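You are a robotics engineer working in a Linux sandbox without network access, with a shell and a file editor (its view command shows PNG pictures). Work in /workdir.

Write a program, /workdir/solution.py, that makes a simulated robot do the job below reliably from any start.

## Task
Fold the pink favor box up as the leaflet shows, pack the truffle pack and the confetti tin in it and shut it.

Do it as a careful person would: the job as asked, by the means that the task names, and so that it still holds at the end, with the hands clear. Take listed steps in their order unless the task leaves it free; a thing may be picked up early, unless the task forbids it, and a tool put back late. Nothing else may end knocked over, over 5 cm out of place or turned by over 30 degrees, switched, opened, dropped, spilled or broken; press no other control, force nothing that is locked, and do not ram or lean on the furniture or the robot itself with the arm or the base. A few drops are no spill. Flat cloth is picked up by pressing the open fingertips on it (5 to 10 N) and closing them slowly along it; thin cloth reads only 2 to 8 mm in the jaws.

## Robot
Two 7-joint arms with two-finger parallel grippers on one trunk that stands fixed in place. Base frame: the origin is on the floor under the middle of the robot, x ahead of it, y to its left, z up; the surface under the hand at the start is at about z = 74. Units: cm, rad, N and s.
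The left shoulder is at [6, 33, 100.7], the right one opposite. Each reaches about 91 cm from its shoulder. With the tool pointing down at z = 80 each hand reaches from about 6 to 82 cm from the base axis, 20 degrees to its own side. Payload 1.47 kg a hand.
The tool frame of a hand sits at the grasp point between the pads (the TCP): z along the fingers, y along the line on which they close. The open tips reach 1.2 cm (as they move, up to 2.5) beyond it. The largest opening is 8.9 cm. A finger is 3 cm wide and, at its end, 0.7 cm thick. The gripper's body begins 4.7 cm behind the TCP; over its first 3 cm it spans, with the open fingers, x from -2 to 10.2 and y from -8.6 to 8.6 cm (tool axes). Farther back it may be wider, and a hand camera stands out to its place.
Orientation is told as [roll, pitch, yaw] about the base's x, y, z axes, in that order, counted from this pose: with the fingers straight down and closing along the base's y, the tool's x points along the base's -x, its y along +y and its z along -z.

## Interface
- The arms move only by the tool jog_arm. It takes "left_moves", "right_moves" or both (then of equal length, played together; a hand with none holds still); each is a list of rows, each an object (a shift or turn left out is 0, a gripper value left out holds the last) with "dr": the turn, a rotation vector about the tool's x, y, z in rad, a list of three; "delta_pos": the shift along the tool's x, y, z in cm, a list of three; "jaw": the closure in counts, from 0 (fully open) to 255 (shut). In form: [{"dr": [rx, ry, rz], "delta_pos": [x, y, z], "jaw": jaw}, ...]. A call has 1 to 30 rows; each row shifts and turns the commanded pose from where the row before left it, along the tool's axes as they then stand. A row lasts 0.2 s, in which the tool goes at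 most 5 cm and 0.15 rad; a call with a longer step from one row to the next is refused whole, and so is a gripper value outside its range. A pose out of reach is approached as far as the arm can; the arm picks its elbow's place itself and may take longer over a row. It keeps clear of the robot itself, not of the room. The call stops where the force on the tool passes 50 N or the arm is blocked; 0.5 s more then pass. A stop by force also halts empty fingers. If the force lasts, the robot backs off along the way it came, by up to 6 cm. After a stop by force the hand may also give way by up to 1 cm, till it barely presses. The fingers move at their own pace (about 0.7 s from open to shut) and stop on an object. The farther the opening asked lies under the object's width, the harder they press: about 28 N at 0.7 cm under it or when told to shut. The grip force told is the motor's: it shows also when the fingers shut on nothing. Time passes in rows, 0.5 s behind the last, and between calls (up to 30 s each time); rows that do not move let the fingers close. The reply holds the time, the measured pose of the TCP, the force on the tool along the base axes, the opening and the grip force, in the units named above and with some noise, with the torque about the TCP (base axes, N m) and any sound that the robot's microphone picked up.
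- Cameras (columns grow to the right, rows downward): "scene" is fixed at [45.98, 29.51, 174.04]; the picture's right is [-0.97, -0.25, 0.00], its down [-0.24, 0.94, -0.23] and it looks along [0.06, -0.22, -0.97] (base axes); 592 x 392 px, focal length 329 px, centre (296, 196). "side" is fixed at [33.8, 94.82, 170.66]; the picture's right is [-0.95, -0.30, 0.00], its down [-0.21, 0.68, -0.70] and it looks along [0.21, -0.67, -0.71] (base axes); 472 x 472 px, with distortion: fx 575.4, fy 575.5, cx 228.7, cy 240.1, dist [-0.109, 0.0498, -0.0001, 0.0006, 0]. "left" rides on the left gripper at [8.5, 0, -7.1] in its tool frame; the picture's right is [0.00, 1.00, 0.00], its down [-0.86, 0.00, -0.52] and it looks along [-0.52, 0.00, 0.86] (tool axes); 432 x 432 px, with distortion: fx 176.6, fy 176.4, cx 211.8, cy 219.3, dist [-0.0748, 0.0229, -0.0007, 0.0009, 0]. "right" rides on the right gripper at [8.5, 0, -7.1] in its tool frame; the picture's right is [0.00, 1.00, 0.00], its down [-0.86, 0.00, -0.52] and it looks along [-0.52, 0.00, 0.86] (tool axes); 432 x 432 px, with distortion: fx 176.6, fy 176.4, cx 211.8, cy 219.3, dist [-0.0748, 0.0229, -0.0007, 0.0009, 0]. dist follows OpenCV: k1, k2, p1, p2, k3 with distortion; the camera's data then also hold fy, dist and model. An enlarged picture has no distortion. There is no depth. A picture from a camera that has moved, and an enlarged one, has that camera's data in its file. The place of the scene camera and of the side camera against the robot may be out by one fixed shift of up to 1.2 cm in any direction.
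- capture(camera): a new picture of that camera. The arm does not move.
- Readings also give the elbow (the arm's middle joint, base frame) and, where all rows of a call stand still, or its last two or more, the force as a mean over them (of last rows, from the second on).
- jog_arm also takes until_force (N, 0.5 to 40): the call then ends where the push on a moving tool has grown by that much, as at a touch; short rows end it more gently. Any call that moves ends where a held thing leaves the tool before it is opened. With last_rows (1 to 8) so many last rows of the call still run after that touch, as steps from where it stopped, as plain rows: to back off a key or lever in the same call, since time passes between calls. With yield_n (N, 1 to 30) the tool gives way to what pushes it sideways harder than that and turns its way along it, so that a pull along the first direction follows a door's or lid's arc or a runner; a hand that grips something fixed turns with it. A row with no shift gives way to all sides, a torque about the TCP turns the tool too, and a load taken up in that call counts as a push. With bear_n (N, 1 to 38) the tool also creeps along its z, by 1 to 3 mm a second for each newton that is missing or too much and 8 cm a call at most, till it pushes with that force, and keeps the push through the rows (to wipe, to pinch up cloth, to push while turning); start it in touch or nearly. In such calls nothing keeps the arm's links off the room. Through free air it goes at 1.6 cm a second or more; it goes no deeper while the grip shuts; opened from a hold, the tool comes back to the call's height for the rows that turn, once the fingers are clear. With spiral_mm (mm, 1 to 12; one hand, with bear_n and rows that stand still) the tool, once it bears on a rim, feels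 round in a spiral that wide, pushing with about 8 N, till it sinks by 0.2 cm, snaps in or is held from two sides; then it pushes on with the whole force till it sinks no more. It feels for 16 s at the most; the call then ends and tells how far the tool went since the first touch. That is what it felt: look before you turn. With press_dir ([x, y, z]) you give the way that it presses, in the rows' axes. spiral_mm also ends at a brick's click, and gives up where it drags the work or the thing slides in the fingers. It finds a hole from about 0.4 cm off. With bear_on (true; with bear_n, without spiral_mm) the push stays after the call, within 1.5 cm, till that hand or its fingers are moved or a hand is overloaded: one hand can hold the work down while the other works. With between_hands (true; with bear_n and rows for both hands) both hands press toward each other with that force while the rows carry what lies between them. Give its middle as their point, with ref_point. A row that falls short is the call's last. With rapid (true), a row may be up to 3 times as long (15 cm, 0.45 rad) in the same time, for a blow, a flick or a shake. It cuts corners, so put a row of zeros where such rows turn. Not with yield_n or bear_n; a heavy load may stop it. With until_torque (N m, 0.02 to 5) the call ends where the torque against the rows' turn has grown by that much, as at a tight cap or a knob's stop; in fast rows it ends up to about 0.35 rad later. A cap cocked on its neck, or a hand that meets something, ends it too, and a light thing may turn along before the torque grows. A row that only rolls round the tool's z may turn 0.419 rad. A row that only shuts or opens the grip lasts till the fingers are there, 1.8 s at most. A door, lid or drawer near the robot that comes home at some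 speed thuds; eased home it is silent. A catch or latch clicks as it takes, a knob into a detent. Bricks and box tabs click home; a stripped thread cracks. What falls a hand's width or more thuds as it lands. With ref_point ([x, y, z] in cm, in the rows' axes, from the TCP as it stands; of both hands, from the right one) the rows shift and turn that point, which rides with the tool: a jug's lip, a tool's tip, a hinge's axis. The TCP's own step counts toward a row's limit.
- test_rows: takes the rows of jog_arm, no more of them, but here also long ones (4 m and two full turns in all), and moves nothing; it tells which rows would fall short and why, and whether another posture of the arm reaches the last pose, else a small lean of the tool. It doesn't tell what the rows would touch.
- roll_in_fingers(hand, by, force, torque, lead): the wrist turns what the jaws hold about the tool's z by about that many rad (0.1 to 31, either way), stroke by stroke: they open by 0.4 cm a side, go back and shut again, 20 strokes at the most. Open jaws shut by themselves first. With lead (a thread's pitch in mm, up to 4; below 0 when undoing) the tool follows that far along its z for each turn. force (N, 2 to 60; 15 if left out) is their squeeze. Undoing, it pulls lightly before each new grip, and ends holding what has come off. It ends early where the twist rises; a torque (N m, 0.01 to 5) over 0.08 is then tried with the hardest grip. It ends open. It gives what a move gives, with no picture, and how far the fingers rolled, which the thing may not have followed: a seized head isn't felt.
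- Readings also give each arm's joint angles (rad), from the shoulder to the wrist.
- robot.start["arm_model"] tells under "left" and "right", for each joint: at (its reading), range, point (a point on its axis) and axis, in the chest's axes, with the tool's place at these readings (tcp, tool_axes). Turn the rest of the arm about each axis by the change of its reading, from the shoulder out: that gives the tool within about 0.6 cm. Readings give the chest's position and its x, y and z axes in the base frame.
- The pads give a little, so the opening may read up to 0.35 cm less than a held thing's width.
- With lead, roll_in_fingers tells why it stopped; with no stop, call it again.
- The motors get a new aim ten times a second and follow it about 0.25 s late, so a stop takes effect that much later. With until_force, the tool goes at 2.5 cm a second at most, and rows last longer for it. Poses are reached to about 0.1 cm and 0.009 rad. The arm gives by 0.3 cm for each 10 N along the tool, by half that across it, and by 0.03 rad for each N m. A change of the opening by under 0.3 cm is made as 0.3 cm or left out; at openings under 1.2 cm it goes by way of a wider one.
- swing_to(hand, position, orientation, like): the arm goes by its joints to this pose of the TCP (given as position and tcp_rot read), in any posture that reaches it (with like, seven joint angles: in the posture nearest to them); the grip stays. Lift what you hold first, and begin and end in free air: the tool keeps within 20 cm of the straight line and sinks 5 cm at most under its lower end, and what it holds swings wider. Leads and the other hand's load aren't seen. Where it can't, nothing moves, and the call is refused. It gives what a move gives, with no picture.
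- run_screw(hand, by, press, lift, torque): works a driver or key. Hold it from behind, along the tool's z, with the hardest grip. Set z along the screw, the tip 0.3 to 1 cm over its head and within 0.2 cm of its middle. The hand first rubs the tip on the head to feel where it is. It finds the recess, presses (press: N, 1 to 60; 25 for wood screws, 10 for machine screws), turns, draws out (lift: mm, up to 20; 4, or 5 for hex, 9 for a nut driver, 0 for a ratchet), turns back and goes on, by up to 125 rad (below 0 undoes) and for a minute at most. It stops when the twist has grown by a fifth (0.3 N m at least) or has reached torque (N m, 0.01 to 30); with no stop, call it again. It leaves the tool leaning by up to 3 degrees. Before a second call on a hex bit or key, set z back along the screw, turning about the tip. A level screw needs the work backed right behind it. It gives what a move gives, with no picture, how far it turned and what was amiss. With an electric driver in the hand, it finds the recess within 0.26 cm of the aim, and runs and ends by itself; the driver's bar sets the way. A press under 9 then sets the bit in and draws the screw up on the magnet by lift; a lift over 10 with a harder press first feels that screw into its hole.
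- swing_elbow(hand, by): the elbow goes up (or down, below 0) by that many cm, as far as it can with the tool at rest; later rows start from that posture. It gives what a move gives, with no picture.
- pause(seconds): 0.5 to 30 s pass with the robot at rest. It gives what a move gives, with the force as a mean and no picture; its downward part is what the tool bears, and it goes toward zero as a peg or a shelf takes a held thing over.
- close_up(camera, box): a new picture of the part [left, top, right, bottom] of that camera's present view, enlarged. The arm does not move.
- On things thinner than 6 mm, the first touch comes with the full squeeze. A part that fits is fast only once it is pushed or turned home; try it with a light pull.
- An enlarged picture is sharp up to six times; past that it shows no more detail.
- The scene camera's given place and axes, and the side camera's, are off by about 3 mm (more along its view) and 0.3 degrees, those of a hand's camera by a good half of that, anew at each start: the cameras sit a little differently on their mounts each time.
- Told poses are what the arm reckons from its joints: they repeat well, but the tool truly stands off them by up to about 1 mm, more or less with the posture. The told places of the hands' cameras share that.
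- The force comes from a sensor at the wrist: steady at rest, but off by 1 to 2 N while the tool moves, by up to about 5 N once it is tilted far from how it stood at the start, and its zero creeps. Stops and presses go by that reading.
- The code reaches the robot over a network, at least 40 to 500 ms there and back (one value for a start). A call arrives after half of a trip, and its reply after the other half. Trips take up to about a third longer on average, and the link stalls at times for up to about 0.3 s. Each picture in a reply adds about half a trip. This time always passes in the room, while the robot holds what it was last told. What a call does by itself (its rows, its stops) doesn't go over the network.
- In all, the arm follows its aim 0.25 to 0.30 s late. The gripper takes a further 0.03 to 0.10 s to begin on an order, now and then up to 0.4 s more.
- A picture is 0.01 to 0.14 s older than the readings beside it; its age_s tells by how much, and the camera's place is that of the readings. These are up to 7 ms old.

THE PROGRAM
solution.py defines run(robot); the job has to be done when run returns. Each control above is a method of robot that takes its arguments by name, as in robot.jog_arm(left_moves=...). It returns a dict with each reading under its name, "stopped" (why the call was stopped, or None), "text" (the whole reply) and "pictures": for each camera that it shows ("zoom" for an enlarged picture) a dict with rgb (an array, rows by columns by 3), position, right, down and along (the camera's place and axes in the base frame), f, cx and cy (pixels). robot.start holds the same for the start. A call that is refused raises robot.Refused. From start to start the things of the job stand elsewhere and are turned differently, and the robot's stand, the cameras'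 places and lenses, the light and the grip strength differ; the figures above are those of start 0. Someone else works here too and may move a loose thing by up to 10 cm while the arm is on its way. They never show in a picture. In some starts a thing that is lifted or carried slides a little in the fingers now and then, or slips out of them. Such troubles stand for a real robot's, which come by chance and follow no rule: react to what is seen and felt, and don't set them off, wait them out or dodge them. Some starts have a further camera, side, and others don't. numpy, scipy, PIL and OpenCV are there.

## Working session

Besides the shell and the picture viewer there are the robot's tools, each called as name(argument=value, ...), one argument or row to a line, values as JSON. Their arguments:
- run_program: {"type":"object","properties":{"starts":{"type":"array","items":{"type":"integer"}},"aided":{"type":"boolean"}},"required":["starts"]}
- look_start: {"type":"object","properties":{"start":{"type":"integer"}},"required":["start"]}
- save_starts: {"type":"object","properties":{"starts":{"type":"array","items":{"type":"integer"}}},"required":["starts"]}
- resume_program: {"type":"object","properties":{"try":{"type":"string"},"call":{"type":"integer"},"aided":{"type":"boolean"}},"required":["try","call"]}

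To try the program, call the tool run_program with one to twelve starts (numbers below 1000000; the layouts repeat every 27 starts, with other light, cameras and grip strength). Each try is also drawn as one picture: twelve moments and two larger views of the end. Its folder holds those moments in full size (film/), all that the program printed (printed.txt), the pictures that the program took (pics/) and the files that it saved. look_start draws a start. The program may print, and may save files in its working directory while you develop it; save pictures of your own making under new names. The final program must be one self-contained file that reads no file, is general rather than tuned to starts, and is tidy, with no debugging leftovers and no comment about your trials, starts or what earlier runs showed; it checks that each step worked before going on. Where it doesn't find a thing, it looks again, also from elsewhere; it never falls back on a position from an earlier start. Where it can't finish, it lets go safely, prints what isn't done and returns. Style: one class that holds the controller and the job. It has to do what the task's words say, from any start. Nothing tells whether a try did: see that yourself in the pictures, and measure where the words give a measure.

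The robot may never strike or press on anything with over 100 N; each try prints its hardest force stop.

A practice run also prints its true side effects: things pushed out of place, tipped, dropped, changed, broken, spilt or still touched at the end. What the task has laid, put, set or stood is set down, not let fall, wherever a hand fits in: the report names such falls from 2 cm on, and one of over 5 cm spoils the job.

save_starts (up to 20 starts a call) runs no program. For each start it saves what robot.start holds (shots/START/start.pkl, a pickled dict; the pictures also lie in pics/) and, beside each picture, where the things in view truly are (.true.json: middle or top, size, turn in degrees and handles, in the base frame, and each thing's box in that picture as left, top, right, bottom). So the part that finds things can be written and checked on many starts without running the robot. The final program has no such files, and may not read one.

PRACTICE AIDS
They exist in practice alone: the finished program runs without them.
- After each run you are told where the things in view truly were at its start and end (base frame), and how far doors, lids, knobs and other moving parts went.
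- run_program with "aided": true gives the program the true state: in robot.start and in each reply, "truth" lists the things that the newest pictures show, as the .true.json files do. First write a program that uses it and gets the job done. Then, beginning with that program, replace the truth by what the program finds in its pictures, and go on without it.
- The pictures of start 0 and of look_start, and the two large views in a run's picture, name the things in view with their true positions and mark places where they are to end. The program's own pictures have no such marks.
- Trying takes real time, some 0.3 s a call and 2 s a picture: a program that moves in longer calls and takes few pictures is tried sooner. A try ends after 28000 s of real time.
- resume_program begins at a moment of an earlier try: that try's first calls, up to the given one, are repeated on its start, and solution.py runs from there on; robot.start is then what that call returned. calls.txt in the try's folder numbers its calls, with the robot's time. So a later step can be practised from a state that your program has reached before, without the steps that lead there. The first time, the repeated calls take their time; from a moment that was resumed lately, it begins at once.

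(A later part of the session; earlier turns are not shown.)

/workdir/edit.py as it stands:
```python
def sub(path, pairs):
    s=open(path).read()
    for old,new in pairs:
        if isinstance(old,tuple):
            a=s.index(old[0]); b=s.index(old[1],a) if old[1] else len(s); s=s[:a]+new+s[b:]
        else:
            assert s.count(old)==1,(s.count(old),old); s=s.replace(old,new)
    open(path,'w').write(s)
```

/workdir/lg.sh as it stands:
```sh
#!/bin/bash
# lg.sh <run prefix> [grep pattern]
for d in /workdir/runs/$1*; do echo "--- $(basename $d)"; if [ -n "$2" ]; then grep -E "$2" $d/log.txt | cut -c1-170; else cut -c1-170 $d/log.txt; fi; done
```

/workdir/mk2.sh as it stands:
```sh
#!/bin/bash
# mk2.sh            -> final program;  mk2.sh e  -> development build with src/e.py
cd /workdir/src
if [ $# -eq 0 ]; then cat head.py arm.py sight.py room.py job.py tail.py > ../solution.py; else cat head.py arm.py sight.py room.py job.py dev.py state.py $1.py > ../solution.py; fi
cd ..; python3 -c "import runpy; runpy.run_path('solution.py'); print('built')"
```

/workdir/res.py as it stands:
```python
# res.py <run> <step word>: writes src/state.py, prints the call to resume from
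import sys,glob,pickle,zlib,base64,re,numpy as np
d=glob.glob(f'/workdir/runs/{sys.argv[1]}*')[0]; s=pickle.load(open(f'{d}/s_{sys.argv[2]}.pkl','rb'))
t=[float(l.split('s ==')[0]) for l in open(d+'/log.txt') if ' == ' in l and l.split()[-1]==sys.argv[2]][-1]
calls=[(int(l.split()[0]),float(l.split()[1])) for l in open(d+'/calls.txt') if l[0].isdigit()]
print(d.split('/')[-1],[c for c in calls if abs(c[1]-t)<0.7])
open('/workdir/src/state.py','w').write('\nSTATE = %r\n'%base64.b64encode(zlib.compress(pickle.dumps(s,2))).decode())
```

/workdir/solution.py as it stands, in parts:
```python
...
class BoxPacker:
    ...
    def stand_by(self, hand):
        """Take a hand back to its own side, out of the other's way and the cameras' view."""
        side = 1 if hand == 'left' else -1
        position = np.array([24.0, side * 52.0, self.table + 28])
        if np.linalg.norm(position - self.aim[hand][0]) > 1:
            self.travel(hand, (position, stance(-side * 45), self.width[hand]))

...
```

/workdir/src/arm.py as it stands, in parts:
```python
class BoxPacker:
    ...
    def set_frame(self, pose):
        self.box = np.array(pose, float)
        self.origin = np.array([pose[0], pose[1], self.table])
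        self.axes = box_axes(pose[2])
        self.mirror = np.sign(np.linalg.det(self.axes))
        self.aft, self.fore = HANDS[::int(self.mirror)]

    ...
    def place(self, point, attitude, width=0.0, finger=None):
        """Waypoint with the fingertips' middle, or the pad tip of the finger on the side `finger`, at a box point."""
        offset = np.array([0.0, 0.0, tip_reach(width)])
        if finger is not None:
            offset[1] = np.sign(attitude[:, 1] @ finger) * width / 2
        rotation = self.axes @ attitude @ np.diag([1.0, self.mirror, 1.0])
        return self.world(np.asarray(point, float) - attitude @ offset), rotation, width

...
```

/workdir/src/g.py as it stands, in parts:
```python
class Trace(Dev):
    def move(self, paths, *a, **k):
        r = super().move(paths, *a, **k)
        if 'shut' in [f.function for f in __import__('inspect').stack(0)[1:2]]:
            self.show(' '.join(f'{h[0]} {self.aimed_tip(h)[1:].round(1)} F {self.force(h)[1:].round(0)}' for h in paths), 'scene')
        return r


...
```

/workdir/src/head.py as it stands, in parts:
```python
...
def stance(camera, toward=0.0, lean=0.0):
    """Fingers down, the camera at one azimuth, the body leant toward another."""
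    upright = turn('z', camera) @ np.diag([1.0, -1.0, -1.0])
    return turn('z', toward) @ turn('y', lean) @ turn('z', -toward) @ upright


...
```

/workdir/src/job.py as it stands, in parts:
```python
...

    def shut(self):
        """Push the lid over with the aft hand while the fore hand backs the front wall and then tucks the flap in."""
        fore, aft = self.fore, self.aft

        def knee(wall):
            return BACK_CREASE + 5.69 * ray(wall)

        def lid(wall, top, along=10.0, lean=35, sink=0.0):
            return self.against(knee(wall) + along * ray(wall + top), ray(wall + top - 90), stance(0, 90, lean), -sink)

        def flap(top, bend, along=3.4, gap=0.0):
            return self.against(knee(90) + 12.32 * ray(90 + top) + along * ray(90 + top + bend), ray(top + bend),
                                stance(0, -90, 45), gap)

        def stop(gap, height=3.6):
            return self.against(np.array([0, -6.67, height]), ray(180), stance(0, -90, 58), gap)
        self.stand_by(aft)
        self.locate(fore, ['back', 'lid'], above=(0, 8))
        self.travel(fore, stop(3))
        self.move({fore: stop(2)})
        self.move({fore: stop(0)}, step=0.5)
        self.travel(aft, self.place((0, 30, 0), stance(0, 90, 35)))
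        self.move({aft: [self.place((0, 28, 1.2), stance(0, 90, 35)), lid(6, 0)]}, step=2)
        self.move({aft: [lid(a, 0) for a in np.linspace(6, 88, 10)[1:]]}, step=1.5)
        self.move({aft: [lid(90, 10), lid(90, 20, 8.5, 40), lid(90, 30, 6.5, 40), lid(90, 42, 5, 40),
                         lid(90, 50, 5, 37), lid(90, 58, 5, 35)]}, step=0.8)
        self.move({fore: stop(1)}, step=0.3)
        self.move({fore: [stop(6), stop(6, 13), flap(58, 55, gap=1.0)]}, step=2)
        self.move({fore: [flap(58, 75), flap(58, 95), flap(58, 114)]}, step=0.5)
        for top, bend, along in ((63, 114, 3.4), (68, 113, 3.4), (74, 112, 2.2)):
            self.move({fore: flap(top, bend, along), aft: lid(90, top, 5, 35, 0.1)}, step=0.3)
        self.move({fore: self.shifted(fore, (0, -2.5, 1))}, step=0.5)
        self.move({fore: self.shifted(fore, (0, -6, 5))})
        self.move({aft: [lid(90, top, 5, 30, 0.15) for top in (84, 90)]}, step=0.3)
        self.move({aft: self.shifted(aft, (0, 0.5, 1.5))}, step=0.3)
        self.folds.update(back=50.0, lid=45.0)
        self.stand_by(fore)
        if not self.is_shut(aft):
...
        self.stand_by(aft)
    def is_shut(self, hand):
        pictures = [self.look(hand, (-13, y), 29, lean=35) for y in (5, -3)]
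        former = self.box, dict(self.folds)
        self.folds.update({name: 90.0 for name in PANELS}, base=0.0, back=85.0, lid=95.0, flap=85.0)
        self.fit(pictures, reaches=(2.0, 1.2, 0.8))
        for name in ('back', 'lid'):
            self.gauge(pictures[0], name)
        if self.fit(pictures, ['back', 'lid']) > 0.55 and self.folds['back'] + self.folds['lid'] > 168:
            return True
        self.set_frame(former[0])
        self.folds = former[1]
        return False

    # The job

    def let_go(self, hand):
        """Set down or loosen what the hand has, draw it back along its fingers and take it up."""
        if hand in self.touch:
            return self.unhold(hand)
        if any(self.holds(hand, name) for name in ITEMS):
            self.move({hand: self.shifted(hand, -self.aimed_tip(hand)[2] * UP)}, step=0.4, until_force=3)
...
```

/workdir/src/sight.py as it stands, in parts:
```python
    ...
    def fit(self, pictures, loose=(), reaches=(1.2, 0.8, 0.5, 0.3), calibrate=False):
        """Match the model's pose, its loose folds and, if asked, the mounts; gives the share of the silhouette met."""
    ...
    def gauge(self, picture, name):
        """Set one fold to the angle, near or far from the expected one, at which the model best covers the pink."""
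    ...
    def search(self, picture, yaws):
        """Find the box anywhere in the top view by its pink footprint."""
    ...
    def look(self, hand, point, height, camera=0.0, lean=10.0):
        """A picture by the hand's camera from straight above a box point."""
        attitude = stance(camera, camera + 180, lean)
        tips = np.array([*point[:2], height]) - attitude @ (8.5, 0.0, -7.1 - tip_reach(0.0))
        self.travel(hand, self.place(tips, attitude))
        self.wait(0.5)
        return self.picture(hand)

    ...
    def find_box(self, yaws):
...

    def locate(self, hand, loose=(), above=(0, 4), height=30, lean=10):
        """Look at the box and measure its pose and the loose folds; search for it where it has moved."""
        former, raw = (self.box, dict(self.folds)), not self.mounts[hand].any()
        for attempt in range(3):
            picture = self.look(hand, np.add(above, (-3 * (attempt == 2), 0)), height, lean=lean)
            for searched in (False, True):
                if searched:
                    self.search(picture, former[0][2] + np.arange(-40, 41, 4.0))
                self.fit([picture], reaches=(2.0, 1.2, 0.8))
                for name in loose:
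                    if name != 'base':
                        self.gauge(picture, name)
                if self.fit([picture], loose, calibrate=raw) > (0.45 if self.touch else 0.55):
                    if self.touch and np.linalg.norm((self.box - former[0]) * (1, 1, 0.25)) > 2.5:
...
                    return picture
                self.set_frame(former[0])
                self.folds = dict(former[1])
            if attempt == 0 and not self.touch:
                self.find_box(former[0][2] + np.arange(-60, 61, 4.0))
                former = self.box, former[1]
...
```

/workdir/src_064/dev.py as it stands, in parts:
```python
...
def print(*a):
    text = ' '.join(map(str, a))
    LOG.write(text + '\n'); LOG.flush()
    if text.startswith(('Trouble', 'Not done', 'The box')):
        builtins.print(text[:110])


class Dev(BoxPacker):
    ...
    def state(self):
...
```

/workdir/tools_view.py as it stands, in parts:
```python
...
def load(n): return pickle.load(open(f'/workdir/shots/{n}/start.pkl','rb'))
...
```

resume_program(
  try="066_start23",
  call=599,
  aided=true,
)

```text
start 23: the program ran to its end; ended at 1112 s after 14 calls; force stops 1, the hardest at 51 N; side effects: favor front is still touched; favor lid is still touched; picture: runs/067_start23/film.png
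truly, at the start (base frame, cm): pink favor box middle [56.4, -10.6, 74.1], turned 2.0 degrees; truffle pack middle [45.5, -37.2, 74.9], turned -6.0 degrees; pink favor box inside top [56.4, -10.5, 74.3], turned 2.0 degrees; confetti tin middle [45.8, 27.1, 74.9], turned -130.0 degrees; pink favor box left front ear middle [45.2, -20.3, 74.1], turned to -0.0 degrees (shut 90.0, open 0.0); pink favor box left side middle [44.9, -11.0, 74.1], turned to -0.0 degrees (shut 90.0, open 0.0); pink favor box front wall middle [56.7, -20.2, 74.1], turned to -0.0 degrees (shut 90.0, open 0.0); pink favor box wall top middle [56.8, -23.3, 74.1], turned to -0.0 degrees (shut 90.0, open 0.0); pink favor box inner wall middle [56.9, -26.5, 74.1], turned to -0.0 degrees (shut 90.0, open 0.0); pink favor box left lid wing middle [45.5, 7.9, 74.1], turned to 0.0 degrees (shut 90.0, open 0.0); pink favor box left back ear middle [44.6, -1.7, 74.1], turned to 0.0 degrees (shut 90.0, open 0.0); coupe glass middle [54.1, -46.7, 78.4], turned -90.0 degrees; pink favor box lid middle [55.8, 7.9, 74.1], turned to -0.0 degrees (shut 90.0, open 0.0); pink favor box lid flap middle [55.5, 16.4, 74.1], turned to -0.0 degrees (shut 90.0, open 0.0); pink favor box back wall middle [56.1, -1.1, 74.1], turned to -0.0 degrees (shut 90.0, open 0.0); pink favor box right front ear middle [68.2, -19.5, 74.1], turned to -0.0 degrees (shut 90.0, open 0.0)
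truly, at the end (base frame, cm): pink favor box middle [56.3, -3.9, 74.1], turned 0.0 degrees; truffle pack middle [56.3, -1.9, 75.2], turned 0.0 degrees; pink favor box inside top [56.3, -3.7, 74.3], turned 0.0 degrees; confetti tin middle [56.3, -7.1, 75.2], turned 137.0 degrees; pink favor box front wall middle [56.2, -10.6, 77.0], turned to 89.8 degrees (shut 90.0, open 0.0); pink favor box wall top middle [56.2, -10.2, 79.9], turned to 81.2 degrees (shut 90.0, open 0.0); pink favor box lid middle [56.3, 1.8, 84.6], turned to 56.1 degrees (shut 90.0, open 0.0); pink favor box inner wall middle [56.2, -9.9, 77.1], turned to 98.0 degrees (shut 90.0, open 0.0); pink favor box lid flap middle [56.3, -3.9, 89.7], turned to 59.0 degrees (shut 90.0, open 0.0); pink favor box right lid wing middle [64.4, -0.2, 83.7], turned to 92.8 degrees (shut 90.0, open 0.0); pink favor box left lid wing middle [48.3, -0.1, 83.7], turned to 94.2 degrees (shut 90.0, open 0.0); pink favor box back wall middle [56.3, 3.9, 76.8], turned to 66.1 degrees (shut 90.0, open 0.0); pink favor box right back ear middle [62.0, 2.1, 76.9], turned to 95.4 degrees (shut 90.0, open 0.0); pink favor box left back ear middle [50.7, 2.2, 76.9], turned to 95.9 degrees (shut 90.0, open 0.0); pink favor box right side middle [64.9, -4.0, 77.0], turned to 91.3 degrees (shut 90.0, open 0.0); pink favor box left side middle [47.7, -3.8, 77.0], turned to 91.3 degrees (shut 90.0, open 0.0)
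truly, parts that move: pink favor box left front ear turns from 90 (shut) to 0 (open) degrees: -0 at the start, -0 to -0 on the way, -0 at the end; pink favor box left side turns from 90 (shut) to 0 (open) degrees: -0 at the start, -0 to 91.4 on the way, 91.3 at the end; pink favor box front wall turns from 90 (shut) to 0 (open) degrees: -0 at the start, -0 to 90.4 on the way, 89.8 at the end; pink favor box wall top turns from 90 (shut) to 0 (open) degrees: -0 at the start, -0 to 81.2 on the way, 81.2 at the end; pink favor box inner wall turns from 90 (shut) to 0 (open) degrees: -0 at the start, -0 to 98.3 on the way, 98 at the end; pink favor box left lid wing turns from 90 (shut) to 0 (open) degrees: 0 at the start, 0 to 95.6 on the way, 94.2 at the end; pink favor box left back ear turns from 90 (shut) to 0 (open) degrees: 0 at the start, 0 to 107.4 on the way, 95.9 at the end; pink favor box lid turns from 90 (shut) to 0 (open) degrees: -0 at the start, -0.1 to 84.6 on the way, 56.1 at the end
Trouble: the arm was stopped in row 17 (left hand): the force on the tool passed its limit at 51 N (the readin
```

```bash
cd /workdir; ./lg.sh 067
```

```text
--- 067_start23
1092s see#0 0.94 B=47 L=46: bw=49 fw=90 iw=98 lbe=88 llw=94 ls=91 ld=44 lf=55 rbe=88 rlw=93 rs=91 wt=81 err [ 0.15 -0.16 -0.12] tilt 0
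1096s r [-9.1  3.1] F [1. 1.]: bw=46 lf=59 err [ 0.15 -0.16 -0.12] tilt 0
1098s r [-7.1  3.1] F [1. 1.]:  err [ 0.15 -0.16 -0.12] tilt 0
1103s l [22.9  0.2] F [0. 0.]:  err [ 0.15 -0.16 -0.12] tilt 0
1108s l [ 7.9 14.4] F [ 0. -1.]: bw=58 ld=46 err [ 0.15 -0.16 -0.12] tilt 0
      STOP stopped in row 17 (left hand): the force on the tool passed its limit at 51 N (the readings are from after the stop); the commanded pose is now the me
Trouble: the arm was stopped in row 17 (left hand): the force on the tool passed its limit at 51 N (the readings are from after the stop); the commanded pose is now the m
```

```bash
cd /workdir
python3 - <<'E'
from edit import sub
sub('src/sight.py',[(("    def locate(self",None),'''    def measure(self, picture, loose, folds, calibrate):
        """Fit the pose and the loose folds anew; gives the share of the silhouette met, the pose and the folds."""
        self.folds = dict(folds)
        self.fit([picture], reaches=(2.0, 1.2, 0.8))
        for name in loose:
            if name != 'base':
                self.gauge(picture, name)
        return self.fit([picture], loose, calibrate=calibrate), self.box, self.folds

    def locate(self, hand, loose=(), above=(0, 4), height=30, lean=10):
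        """Look at the box and measure its pose and the loose folds; search for it where it may have moved."""
        pose, folds, raw = self.box, dict(self.folds), not self.mounts[hand].any()
        good, fair = (0.45, 0.45) if self.touch else (0.8, 0.55)
        for attempt in range(3):
            picture = self.look(hand, np.add(above, (-3 * (attempt == 2), 0)), height, lean=lean)
            results = [self.measure(picture, loose, folds, raw)]
            if results[0][0] < good:
                self.folds = dict(folds)
                self.search(picture, pose[2] + np.arange(-40, 41, 4.0))
                results.append(self.measure(picture, loose, folds, raw))
            met, found, self.folds = max(results, key=lambda result: result[0])
            if met > fair:
                self.set_frame(found)
                if self.touch and np.linalg.norm((found - pose) * (1, 1, 0.25)) > 2.5:
                    raise RuntimeError('the box has moved')
                return picture
            self.set_frame(pose)
            self.folds = dict(folds)
            if attempt == 0 and not self.touch:
                self.find_box(pose[2] + np.arange(-60, 61, 4.0))
                pose = self.box
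        raise RuntimeError('the box does not look as it should')
''')])
sub('src/job.py',[(("        self.move({aft: [self.place((0, 28, 1.2), stance(0, 90, 35)), lid(6, 0)]}, step=2)","        self.move({fore: stop(1)}, step=0.3)"),
'''        self.move({aft: [self.place((0, 28, 1.2), stance(0, 90, 35)), lid(6, 0)]}, step=2)
        if self.folds['lid'] < 25:
            rising = [lid(a, 0) for a in np.linspace(6, 88, 10)[1:]]
            bending = [lid(90, 10), lid(90, 20, 8.5, 40), lid(90, 30, 6.5, 40), lid(90, 42, 5, 40), lid(90, 50, 5, 37)]
        else:
            rising = [lid(a, self.folds['lid'], 0.5) for a in np.linspace(self.folds['back'] - 15, 90, 8)]
            bending = [lid(90, 52, 2.0), lid(90, 56, 3.5)]
        self.move({aft: rising}, step=1.5)
        self.move({aft: [*bending, lid(90, 58, 5)]}, step=0.8)
'''),
('''        """Push the lid over with the aft hand while the fore hand backs the front wall and then tucks the flap in."""
''','''        """Push the lid over with the aft hand while the fore hand backs the front wall and then tucks the flap in.

        A lid that is bent already is first pushed at its crease, or its wings would come down on the back ears."""
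''')])
E
./mk2.sh g; sed -n 1,40p off.py | cut -c1-160; awk '$2>1022 && $2<1031' runs/066_start23/calls.txt
```

```text
built
import sys,time,glob,pickle,json
from PIL import Image
src=''.join(open(f'/workdir/src/{n}.py').read() for n in ('head','arm','sight','room','job'))
exec(src)
np.set_printoptions(suppress=True,precision=2,linewidth=150)
from tools_view import load,truth
class FR:
    def __init__(s,n=0): s.start=load(n)
def J(n=0): return BoxPacker(FR(n))
def pics(run):
    d=glob.glob(f'/workdir/runs/{run}*')[0] if run!='last' else sorted(glob.glob('/workdir/runs/*'))[-1]
    fs=[f for f in sorted(glob.glob(d+'/pics/*.png')) if '/000_' not in f]; ms=sorted(glob.glob(d+'/m*.pkl')); out=[]
    for f,m in zip(fs[len(fs)-len(ms):],ms):
        p=json.load(open(f.replace('.png','.json'))); p['rgb']=np.array(Image.open(f).convert('RGB')); m=pickle.load(open(m,'rb'))
        p=BoxPacker.prepared(m['camera'],p); p['m']=m; out.append(p)
    return out
def tpose(p):
    b=p['m']['truth']['pink favor box']; return np.array([*b['centre'][:2],b['yaw']])
def err(j,T):
    d=j.box-T; d[2]=(d[2]+180)%360-180; return d
def overlay(j,p,k=2):
    im=cv2.resize(np.clip(p['rgb'],0,255).astype(np.uint8),None,fx=k,fy=k,interpolation=cv2.INTER_CUBIC); pl=j.placings(j.box,j.folds)
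    for _,px,_ in j.faces(j.mounted(p),pl).values(): cv2.polylines(im,[np.round(((px+0.5)*k-0.5)*16).astype(np.int32)],True,(0,0,255),1,cv2.LINE_AA,4)
    f=j.contour(p,pl,0.4)
    if f:
        for q in f['seen']: cv2.circle(im,tuple(np.round((q+0.5)*k-0.5).astype(int)),1,(0,255,0),-1)
    return im
def save(ims,cols=3):
    H=max(i.shape[0] for i in ims); W=max(i.shape[1] for i in ims); ims=[np.pad(i,((0,H-i.shape[0]),(0,W-i.shape[1]),(0,0))) for i in ims]
    while len(ims)%cols: ims.append(ims[0]*0)
    Image.fromarray(np.vstack([np.hstack(ims[i:i+cols]) for i in range(0,len(ims),cols)]).astype(np.uint8)).save('/workdir/tmp/a.png')
def st(p,run=None,step='shutting'):
    j=J(); m=p['m']; j.mounts=m['mounts']; j.set_frame(m['box']); j.folds=dict(m['folds'])
    if run:
        s=pickle.load(open(glob.glob(f'/workdir/runs/{run}*')[0]+f'/s_{step}.pkl','rb')); j.bare,j.edge,j.end,j.items=s['bare'],s['edge'],s['end'],s['items']
    return j
def seen_ids(run,pat):
    L=open(glob.glob(f'/workdir/runs/{run}*')[0]+'/log.txt').read().split('\n')
    return [int(re.search(r'see#(\d+)',a).group(1)) for a,b in zip(L,L[1:]) if 'see#' in a and re.search(pat,a+'\n'+b)]
569 1025.4 s swing_to
570 1029.5 s swing_to
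571 1030.5 s pause
572 1030.6 s capture
```

```bash
cd /workdir && python3 - <<'E'
import pickle,zlib,base64,numpy as np
s=pickle.load(open('runs/066_start23/s_shutting.pkl','rb')); m=pickle.load(open('runs/066_start23/m004.pkl','rb'))
s['box']=m['box']; s['folds']=m['folds']; print(m['t'],m['box'])
open('src/state.py','w').write('\nSTATE = %r\n'%base64.b64encode(zlib.compress(pickle.dumps(s,2))).decode())
E
./mk2.sh g
```

```text
1030.5 [55.50523904 -1.25195998  1.42217987]
built
```

resume_program(
  try="066_start23",
  call=569,
  aided=true,
)

```text
start 23: the program ran to its end; ended at 1081 s after 44 calls; force stops 0; side effects: none; picture: runs/068_start23/film.png
truly, at the start (base frame, cm): pink favor box middle [56.4, -10.6, 74.1], turned 2.0 degrees; truffle pack middle [45.5, -37.2, 74.9], turned -6.0 degrees; pink favor box inside top [56.4, -10.5, 74.3], turned 2.0 degrees; confetti tin middle [45.8, 27.1, 74.9], turned -130.0 degrees; pink favor box left front ear middle [45.2, -20.3, 74.1], turned to -0.0 degrees (shut 90.0, open 0.0); pink favor box left side middle [44.9, -11.0, 74.1], turned to -0.0 degrees (shut 90.0, open 0.0); pink favor box front wall middle [56.7, -20.2, 74.1], turned to -0.0 degrees (shut 90.0, open 0.0); pink favor box wall top middle [56.8, -23.3, 74.1], turned to -0.0 degrees (shut 90.0, open 0.0); pink favor box inner wall middle [56.9, -26.5, 74.1], turned to -0.0 degrees (shut 90.0, open 0.0); pink favor box left lid wing middle [45.5, 7.9, 74.1], turned to 0.0 degrees (shut 90.0, open 0.0); pink favor box left back ear middle [44.6, -1.7, 74.1], turned to 0.0 degrees (shut 90.0, open 0.0); coupe glass middle [54.1, -46.7, 78.4], turned -90.0 degrees; pink favor box lid middle [55.8, 7.9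, 74.1], turned to -0.0 degrees (shut 90.0, open 0.0); pink favor box lid flap middle [55.5, 16.4, 74.1], turned to -0.0 degrees (shut 90.0, open 0.0); pink favor box back wall middle [56.1, -1.1, 74.1], turned to -0.0 degrees (shut 90.0, open 0.0); pink favor box right front ear middle [68.2, -19.5, 74.1], turned to -0.0 degrees (shut 90.0, open 0.0)
truly, at the end (base frame, cm): pink favor box middle [55.7, -2.2, 74.1], turned 1.0 degrees; truffle pack middle [55.6, 1.3, 75.2], turned 1.0 degrees; pink favor box inside top [55.7, -2.0, 74.3], turned 1.0 degrees; confetti tin middle [55.7, -4.4, 75.2], turned 141.0 degrees; pink favor box left lid wing middle [47.5, 5.3, 84.7], turned to 94.2 degrees (shut 90.0, open 0.0); pink favor box lid flap middle [55.6, 4.9, 91.9], turned to 54.4 degrees (shut 90.0, open 0.0); pink favor box left side middle [47.0, -2.3, 77.0], turned to 89.0 degrees (shut 90.0, open 0.0); pink favor box left front ear middle [50.0, -8.6, 77.0], turned to 89.6 degrees (shut 90.0, open 0.0); pink favor box wall top middle [55.8, -8.5, 79.9], turned to 82.8 degrees (shut 90.0, open 0.0); pink favor box lid middle [55.6, 7.5, 84.6], turned to 45.9 degrees (shut 90.0, open 0.0); pink favor box left back ear middle [49.8, 4.3, 77.0], turned to 86.4 degrees (shut 90.0, open 0.0); pink favor box inner wall middle [55.7, -8.1, 77.1], turned to 96.5 degrees (shut 90.0, open 0.0); pink favor box front wall middle [55.8, -8.9, 77.0], turned to 89.5 degrees (shut 90.0, open 0.0); pink favor box back wall middle [55.6, 6.3, 76.3], turned to 49.8 degrees (shut 90.0, open 0.0); pink favor box right lid wing middle [63.7, 5.5, 84.7], turned to 92.9 degrees (shut 90.0, open 0.0); pink favor box right front ear middle [61.5, -8.4, 77.0], turned to 89.6 degrees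 (shut 90.0, open 0.0)
truly, parts that move: pink favor box left front ear turns from 90 (shut) to 0 (open) degrees: -0 at the start, -31.1 to 141.6 on the way, 89.6 at the end; pink favor box left side turns from 90 (shut) to 0 (open) degrees: -0 at the start, -0 to 147.6 on the way, 89 at the end; pink favor box front wall turns from 90 (shut) to 0 (open) degrees: -0 at the start, -0 to 91.2 on the way, 89.5 at the end; pink favor box wall top turns from 90 (shut) to 0 (open) degrees: -0 at the start, -0.1 to 96.8 on the way, 82.8 at the end; pink favor box inner wall turns from 90 (shut) to 0 (open) degrees: -0 at the start, -0 to 109.6 on the way, 96.5 at the end; pink favor box left lid wing turns from 90 (shut) to 0 (open) degrees: 0 at the start, 0 to 158.4 on the way, 94.2 at the end; pink favor box left back ear turns from 90 (shut) to 0 (open) degrees: 0 at the start, -31 to 145.4 on the way, 86.4 at the end; pink favor box lid turns from 90 (shut) to 0 (open) degrees: -0 at the start, -3 to 84.8 on the way, 45.9 at the end
Trouble: the lid has not stayed shut
```

```bash
cd /workdir; ./lg.sh 068
```

```text
--- 068_start23
1031s see#0 0.94 B=49 L=36: bw=49 fw=90 iw=98 lbe=86 lfe=90 llw=95 ls=89 ld=40 lf=61 rbe=86 rlw=93 wt=81 err [ 0.02 -0.36  0.27] tilt 0
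1036s r [-9.1  3.1] F [1. 1.]: rfe=90 rs=89 err [ 0.02 -0.36  0.27] tilt 0
1038s r [-7.1  3.1] F [1. 1.]:  err [ 0.02 -0.36  0.27] tilt 0
1044s l [22.9  0.2] F [0. 1.]:  err [ 0.02 -0.36  0.27] tilt 0
1048s l [7. 6.] F [1. 2.]: bw=85 lbe=89 rbe=89 err [0.02 0.14 0.27] tilt 0
1051s l [2.3 8.7] F [0. 1.]: bw=90 ld=58 err [0.02 0.14 0.27] tilt 0
1052s r [-8.1  3.1] F [1. 1.]:  err [0.02 0.14 0.27] tilt 0
1055s r [-6.9 12.5] F [1. 1.]:  err [0.02 0.14 0.27] tilt 0
1058s r [-4.9  8.6] F [-1.  1.]: bw=85 ld=69 lf=88 err [ 0.02 -0.56  0.27] tilt 0
1060s r [-5.1  7.6] F [-1.  3.] l [1.9 8.4] F [3. 3.]: bw=86 ld=70 lf=90 err [ 0.02 -0.66  0.27] tilt 0
1061s r [-5.3  6.6] F [-3.  6.] l [1.5 8.1] F [4. 8.]: bw=90 ld=66 lf=96 err [ 0.02 -0.56  0.27] tilt 0
1063s r [-5.5  5.5] F [-6.  6.] l [1.3 7.6] F [ 9. 16.]: iw=96 wt=83 err [ 0.02 -0.56  0.27] tilt 0
1065s r [-8.   6.5] F [1. 1.]:  err [-0.18 -0.46  0.27] tilt 0
1066s r [-14.   11.5] F [1. 1.]: ld=76 lf=67 err [-0.18 -0.46  0.27] tilt 0
1068s l [1.1 6.2] F [2. 8.]: ld=85 lf=40 err [-0.18 -0.36  0.27] tilt 0
1070s l [1.6 7.7] F [-0.  1.]: bw=87 ld=79 lf=54 err [-0.18 -0.36  0.27] tilt 0
1081s shut? False 0.76 B=50 L=45: bw=50 lbe=86 ld=46 rbe=86 err [-0.18 -0.36  0.27] tilt 0
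Trouble: the lid has not stayed shut
```

```bash
cd /workdir; cp src/state.py src/state_sprung.txt; python3 res.py 065_start23 shutting; ./mk2.sh g
```

```text
065_start23 [(540, 968.2), (541, 968.2)]
built
```

resume_program(
  try="065_start23",
  call=541,
  aided=true,
)

```text
start 23: the program ran to its end; ended at 1031 s after 46 calls; force stops 0; side effects: none; picture: runs/069_start23/film.png
truly, at the start (base frame, cm): pink favor box middle [56.4, -10.6, 74.1], turned 2.0 degrees; truffle pack middle [45.5, -37.2, 74.9], turned -6.0 degrees; pink favor box inside top [56.4, -10.5, 74.3], turned 2.0 degrees; confetti tin middle [45.8, 27.1, 74.9], turned -130.0 degrees; pink favor box left front ear middle [45.2, -20.3, 74.1], turned to -0.0 degrees (shut 90.0, open 0.0); pink favor box left side middle [44.9, -11.0, 74.1], turned to -0.0 degrees (shut 90.0, open 0.0); pink favor box front wall middle [56.7, -20.2, 74.1], turned to -0.0 degrees (shut 90.0, open 0.0); pink favor box wall top middle [56.8, -23.3, 74.1], turned to -0.0 degrees (shut 90.0, open 0.0); pink favor box inner wall middle [56.9, -26.5, 74.1], turned to -0.0 degrees (shut 90.0, open 0.0); pink favor box left lid wing middle [45.5, 7.9, 74.1], turned to 0.0 degrees (shut 90.0, open 0.0); pink favor box left back ear middle [44.6, -1.7, 74.1], turned to 0.0 degrees (shut 90.0, open 0.0); coupe glass middle [54.1, -46.7, 78.4], turned -90.0 degrees; pink favor box lid middle [55.8, 7.9, 74.1], turned to -0.0 degrees (shut 90.0, open 0.0); pink favor box lid flap middle [55.5, 16.4, 74.1], turned to -0.0 degrees (shut 90.0, open 0.0); pink favor box back wall middle [56.1, -1.1, 74.1], turned to -0.0 degrees (shut 90.0, open 0.0); pink favor box right front ear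 middle [68.2, -19.5, 74.1], turned to -0.0 degrees (shut 90.0, open 0.0)
truly, at the end (base frame, cm): pink favor box middle [55.5, -1.2, 74.1], turned 1.0 degrees; truffle pack middle [55.4, 2.1, 75.2], turned 1.0 degrees; pink favor box inside top [55.5, -1.0, 74.3], turned 1.0 degrees; confetti tin middle [55.6, -3.4, 75.2], turned 141.0 degrees; coupe glass middle [46.0, -63.3, 78.4], turned -90.0 degrees; coupe glass middle [51.5, -56.5, 78.4], turned -90.0 degrees; coupe glass middle [54.1, -46.7, 78.4], turned -90.0 degrees; coupe glass middle [61.9, -53.1, 78.4], turned -90.0 degrees
truly, parts that move: pink favor box left front ear turns from 90 (shut) to 0 (open) degrees: -0 at the start, -31.1 to 141.6 on the way, 89.6 at the end; pink favor box left side turns from 90 (shut) to 0 (open) degrees: -0 at the start, -0 to 147.6 on the way, 89.3 at the end; pink favor box front wall turns from 90 (shut) to 0 (open) degrees: -0 at the start, -0 to 91.2 on the way, 89.6 at the end; pink favor box wall top turns from 90 (shut) to 0 (open) degrees: -0 at the start, -0.1 to 96.8 on the way, 80.9 at the end; pink favor box inner wall turns from 90 (shut) to 0 (open) degrees: -0 at the start, -0 to 109.6 on the way, 98.3 at the end; pink favor box left lid wing turns from 90 (shut) to 0 (open) degrees: 0 at the start, 0 to 158.4 on the way, 93.9 at the end; pink favor box left back ear turns from 90 (shut) to 0 (open) degrees: 0 at the start, -31 to 145.4 on the way, 89.7 at the end; pink favor box lid turns from 90 (shut) to 0 (open) degrees: -0 at the start, -3 to 92.2 on the way, 92.2 at the end
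```

```bash
cd /workdir; ./lg.sh 069
```

```text
--- 069_start23
977s see#0 0.93 B=21 L=-5: bw=18 fw=90 iw=98 lbe=82 lfe=90 llw=95 ls=89 lf=67 rbe=82 rfe=90 rlw=93 rs=89 wt=81 err [-0.01 -0.15  0.41] tilt 0
981s r [-9.1  3.1] F [1. 1.]:  err [-0.01 -0.15  0.41] tilt 0
983s r [-7.1  3.1] F [1. 1.]:  err [-0.01 -0.15  0.41] tilt 0
989s l [22.9  0.2] F [2. 1.]: lf=98 err [-0.01  0.25  0.41] tilt 0
994s l [ 7.9 14.4] F [ 0. -1.]: bw=82 ld=7 lf=67 err [-0.01  0.15  0.41] tilt 0
998s l [2.3 8.7] F [2. 1.]: bw=90 lbe=90 ld=55 rbe=90 err [-0.01  0.25  0.41] tilt 0
999s r [-8.1  3.1] F [1. 1.]:  err [-0.01  0.45  0.41] tilt 0
1002s r [-6.9 12.5] F [1. 1.]: ld=54 err [-0.01  0.45  0.41] tilt 0
1005s r [-4.9  8.6] F [-1.  2.]: bw=85 ld=66 lf=98 err [-0.01 -0.05  0.41] tilt 0
1007s r [-5.1  7.6] F [-1.  1.] l [1.9 8.4] F [2. 1.]: bw=86 ld=69 lf=101 err [-0.01 -0.05  0.41] tilt 0
1008s r [-5.3  6.6] F [-0.  2.] l [1.5 8.1] F [1. 0.]: ld=73 err [-0.01 -0.05  0.41] tilt 0
1010s r [-5.5  5.5] F [-0. 13.] l [1.3 7.6] F [2. 3.]: ld=77 err [-0.01 -0.05  0.41] tilt 0
1012s r [-8.   6.5] F [1. 1.]: ld=78 lf=95 err [-0.01 -0.05  0.41] tilt 0
1013s r [-14.   11.5] F [1. 1.]:  err [-0.01 -0.05  0.41] tilt 0
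1015s l [1.1 6.2] F [-1.  3.]: bw=88 ld=92 lf=88 err [-0.01 -0.05  0.41] tilt 0
1017s l [1.6 7.7] F [-0. -1.]:  err [-0.01 -0.05  0.41] tilt 0
1027s shut? True 0.88 B=84 L=91:  err [ 0.08 -0.37  0.8 ] tilt 0
```

```bash
cd /workdir && cp src/state_sprung.txt src/state.py && python3 - <<'E'
from edit import sub
sub('src/job.py',[("        if self.folds['lid'] < 25:\n","        if self.folds['lid'] < 25:\n            deeper = 0\n"),
("        else:\n            rising = [lid(a, self.folds['lid'], 0.5)","        else:\n            deeper = 22\n            rising = [lid(a, self.folds['lid'], 0.5)"),
("flap(58, 95), flap(58, 114)]}","flap(58, 95), flap(58, 114 + deeper)]}"),
("{fore: flap(top, bend, along), aft","{fore: flap(top, bend + deeper, along), aft")])
E
./mk2.sh g
```

```text
built
```

resume_program(
  try="066_start23",
  call=569,
  aided=true,
)

```text
start 23: the program ran to its end; ended at 1087 s after 45 calls; force stops 0; side effects: none; picture: runs/070_start23/film.png
truly, at the start (base frame, cm): pink favor box middle [56.4, -10.6, 74.1], turned 2.0 degrees; truffle pack middle [45.5, -37.2, 74.9], turned -6.0 degrees; pink favor box inside top [56.4, -10.5, 74.3], turned 2.0 degrees; confetti tin middle [45.8, 27.1, 74.9], turned -130.0 degrees; pink favor box left front ear middle [45.2, -20.3, 74.1], turned to -0.0 degrees (shut 90.0, open 0.0); pink favor box left side middle [44.9, -11.0, 74.1], turned to -0.0 degrees (shut 90.0, open 0.0); pink favor box front wall middle [56.7, -20.2, 74.1], turned to -0.0 degrees (shut 90.0, open 0.0); pink favor box wall top middle [56.8, -23.3, 74.1], turned to -0.0 degrees (shut 90.0, open 0.0); pink favor box inner wall middle [56.9, -26.5, 74.1], turned to -0.0 degrees (shut 90.0,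 open 0.0); pink favor box left lid wing middle [45.5, 7.9, 74.1], turned to 0.0 degrees (shut 90.0, open 0.0); pink favor box left back ear middle [44.6, -1.7, 74.1], turned to 0.0 degrees (shut 90.0, open 0.0); coupe glass middle [54.1, -46.7, 78.4], turned -90.0 degrees; pink favor box lid middle [55.8, 7.9, 74.1], turned to -0.0 degrees (shut 90.0, open 0.0); pink favor box lid flap middle [55.5, 16.4, 74.1], turned to -0.0 degrees (shut 90.0, open 0.0); pink favor box back wall middle [56.1, -1.1, 74.1], turned to -0.0 degrees (shut 90.0, open 0.0); pink favor box right front ear middle [68.2, -19.5, 74.1], turned to -0.0 degrees (shut 90.0, open 0.0)
truly, at the end (base frame, cm): pink favor box middle [55.5, -0.7, 74.1], turned 1.0 degrees; truffle pack middle [55.4, 2.5, 75.2], turned 1.0 degrees; pink favor box inside top [55.5, -0.6, 74.3], turned 1.0 degrees; confetti tin middle [55.6, -3.2, 75.2], turned 141.0 degrees; coupe glass middle [46.0, -63.3, 78.4], turned -90.0 degrees; coupe glass middle [51.5, -56.5, 78.4], turned -90.0 degrees; coupe glass middle [54.1, -46.7, 78.4], turned -90.0 degrees; coupe glass middle [61.9, -53.1, 78.4], turned -90.0 degrees
truly, parts that move: pink favor box left front ear turns from 90 (shut) to 0 (open) degrees: -0 at the start, -0 to -0 on the way, -0 at the end; pink favor box left side turns from 90 (shut) to 0 (open) degrees: -0 at the start, -0 to 89.4 on the way, 89.4 at the end; pink favor box front wall turns from 90 (shut) to 0 (open) degrees: -0 at the start, -0 to 89.6 on the way, 89.6 at the end; pink favor box wall top turns from 90 (shut) to 0 (open) degrees: -0 at the start, -0 to 80.9 on the way, 80.9 at the end; pink favor box inner wall turns from 90 (shut) to 0 (open) degrees: -0 at the start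, -0 to 98.3 on the way, 98.3 at the end; pink favor box left lid wing turns from 90 (shut) to 0 (open) degrees: 0 at the start, 0 to 94.6 on the way, 94.1 at the end; pink favor box left back ear turns from 90 (shut) to 0 (open) degrees: 0 at the start, 0 to 89.8 on the way, 89.7 at the end; pink favor box lid turns from 90 (shut) to 0 (open) degrees: -0 at the start, -0 to 93 on the way, 93 at the end
```

```bash
cd /workdir; ./lg.sh 070 | tail -14
```

```text
1044s l [22.9  0.2] F [0. 1.]:  err [ 0.03 -0.35  0.38] tilt 0
1048s l [7. 6.] F [1. 2.]: bw=86 lbe=89 rbe=89 err [0.03 0.15 0.38] tilt 0
1051s l [2.3 8.7] F [-0.  1.]: bw=90 ld=58 err [0.03 0.15 0.38] tilt 0
1053s r [-8.1  3.1] F [1. 1.]:  err [0.03 0.15 0.38] tilt 0
1056s r [-6.9 12.5] F [1. 1.]: ld=60 err [0.03 0.15 0.38] tilt 0
1059s r [-3.5  7.5] F [-2.  1.]: bw=86 ld=72 lf=98 err [ 0.03 -1.85  0.38] tilt 0
1061s r [-3.7  6.7] F [-1.  1.] l [1.9 8.4] F [1. 1.]: bw=87 ld=76 err [ 0.03 -1.85  0.38] tilt 0
1062s r [-3.9  5.8] F [ 0. 10.] l [1.5 8.1] F [2. 2.]: ld=78 lf=96 err [ 0.03 -1.85  0.38] tilt 0
1063s r [-4.7  5.7] F [4. 9.] l [1.3 7.6] F [-0.  1.]: ld=82 lf=94 err [ 0.03 -1.85  0.38] tilt 0
1065s r [-7.2  6.7] F [1. 1.]:  err [ 0.03 -1.85  0.38] tilt 0
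1066s r [-13.2  11.7] F [1. 1.]:  err [ 0.03 -1.85  0.38] tilt 0
1068s l [1.1 6.2] F [0. 2.]: bw=88 ld=93 lf=87 err [ 0.03 -1.85  0.38] tilt 0
1071s l [1.6 7.7] F [-0. -0.]:  err [ 0.03 -1.85  0.38] tilt 0
1082s shut? True 0.85 B=84 L=97:  err [ 0.03 -0.45  0.27] tilt 0
```

```bash
cd /workdir && python3 - <<'E'
from edit import sub
sub('src/job.py',[("""        if self.folds['lid'] < 25:
            deeper = 0
""","""        if self.folds['lid'] < 25:
            tuck = 120
"""),("            deeper = 22\n","            tuck = 136\n"),
("flap(58, 114 + deeper)]}","flap(58, tuck)]}"),
("for top, bend, along in ((63, 114, 3.4), (68, 113, 3.4), (74, 112, 2.2)):","for top, bend, along in ((63, tuck, 3.4), (68, tuck - 1, 3.4), (74, tuck - 2, 2.2)):"),
("flap(top, bend + deeper, along)","flap(top, bend, along)"),
("A lid that is bent already is first pushed at its crease, or its wings would come down on the back ears.","""A lid that is bent already is first pushed at its crease, or its wings would come down on the back ears; it also
        yields more to the hand on the flap."""),
])
E
./mk2.sh; awk 'length>120{print FILENAME":"FNR": "$0}' solution.py; grep -n "def shut" -A56 solution.py | tail -42; python3 reg.py 065_start15 064_start7 065_start16; rm -rf src_071; cp -r src src_071; wc -l solution.py; ls runs | sed 's/.*start//' | sort -n | uniq | tr '\n' ' '
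```

```text
built
1267-                                stance(0, -90, 45), gap)
1268-
1269-        def stop(gap, height=3.6):
1270-            return self.against(np.array([0, -6.67, height]), ray(180), stance(0, -90, 58), gap)
1271-        self.stand_by(aft)
1272-        self.locate(fore, ['back', 'lid'], above=(0, 8))
1273-        self.travel(fore, stop(3))
1274-        self.move({fore: stop(2)})
1275-        self.move({fore: stop(0)}, step=0.5)
1276-        self.travel(aft, self.place((0, 30, 0), stance(0, 90, 35)))
1277-        self.move({aft: [self.place((0, 28, 1.2), stance(0, 90, 35)), lid(6, 0)]}, step=2)
1278-        if self.folds['lid'] < 25:
1279-            tuck = 120
1280-            rising = [lid(a, 0) for a in np.linspace(6, 88, 10)[1:]]
1281-            bending = [lid(90, 10), lid(90, 20, 8.5, 40), lid(90, 30, 6.5, 40), lid(90, 42, 5, 40), lid(90, 50, 5, 37)]
1282-        else:
1283-            tuck = 136
1284-            rising = [lid(a, self.folds['lid'], 0.5) for a in np.linspace(self.folds['back'] - 15, 90, 8)]
1285-            bending = [lid(90, 52, 2.0), lid(90, 56, 3.5)]
1286-        self.move({aft: rising}, step=1.5)
1287-        self.move({aft: [*bending, lid(90, 58, 5)]}, step=0.8)
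1288-        self.move({fore: stop(1)}, step=0.3)
1289-        self.move({fore: [stop(6), stop(6, 13), flap(58, 55, gap=1.0)]}, step=2)
1290-        self.move({fore: [flap(58, 75), flap(58, 95), flap(58, tuck)]}, step=0.5)
1291-        for top, bend, along in ((63, tuck, 3.4), (68, tuck - 1, 3.4), (74, tuck - 2, 2.2)):
1292-            self.move({fore: flap(top, bend, along), aft: lid(90, top, 5, 35, 0.1)}, step=0.3)
1293-        self.move({fore: self.shifted(fore, (0, -2.5, 1))}, step=0.5)
1294-        self.move({fore: self.shifted(fore, (0, -6, 5))})
1295-        self.move({aft: [lid(90, top, 5, 30, 0.15) for top in (84, 90)]}, step=0.3)
1296-        self.move({aft: self.shifted(aft, (0, 0.5, 1.5))}, step=0.3)
1297-        self.folds.update(back=50.0, lid=45.0)
1298-        self.stand_by(fore)
1299-        if not self.is_shut(aft):
1300-            raise RuntimeError('the lid has not stayed shut')
1301-        self.stand_by(aft)
1302-
1303-    def is_shut(self, hand):
1304-        pictures = [self.look(hand, (-13, y), 29, lean=35) for y in (5, -3)]
1305-        former = self.box, dict(self.folds)
1306-        self.folds.update({name: 90.0 for name in PANELS}, base=0.0, back=85.0, lid=95.0, flap=85.0)
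1307-        self.fit(pictures, reaches=(2.0, 1.2, 0.8))
1308-        for name in ('back', 'lid'):
065_start15 n 29 lowest [(np.float64(0.62), 'the back wall, wings and flap'), (np.float64(0.62), 'the back wall, wings and flap')]
064_start7 n 27 lowest [(np.float64(0.64), 'laying the blank out'), (np.float64(0.66), 'the back wall, wings and flap')]
065_start16 n 31 lowest [(np.float64(0.68), 'the back wall, wings and flap'), (np.float64(0.72), 'the back wall, wings and flap')]
1372 solution.py
0 1 2 3 4 5 6 7 8 9 10 11 12 13 14 15 16 17 18 19 20 21 22 23 24 
```

```bash
cd /workdir && python3 - <<'E'
from edit import sub
sub('src/job.py',[("    def shut(self):\n","    def push_lid(self):\n"),
("[lid(a, self.folds['lid'], 0.5) for a in np.linspace(self.folds['back'] - 15, 90, 8)]","[lid(a, 40, 0.5) for a in np.linspace(33, 90, 8)]"),
("""        if not self.is_shut(aft):
            raise RuntimeError('the lid has not stayed shut')
        self.stand_by(aft)
""",""),
("""        self.folds = former[1]
        return False
""","""        self.folds = former[1]
        return False

    def shut(self):
        if self.folds['lid'] < 25 or not self.is_shut(self.aft):
            self.push_lid()
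            if not self.is_shut(self.aft):
                raise RuntimeError('the lid has not stayed shut')
        self.stand_by(self.aft)
"""),
("        def stop(gap, height=3.6):","        def stop(gap, height=3.6):"),
])
E
./mk2.sh; rm -rf src_071; cp -r src src_071; md5sum solution.py
```

```text
built
2e29d1dad3672fdc23164329cc6b7be5  solution.py
```

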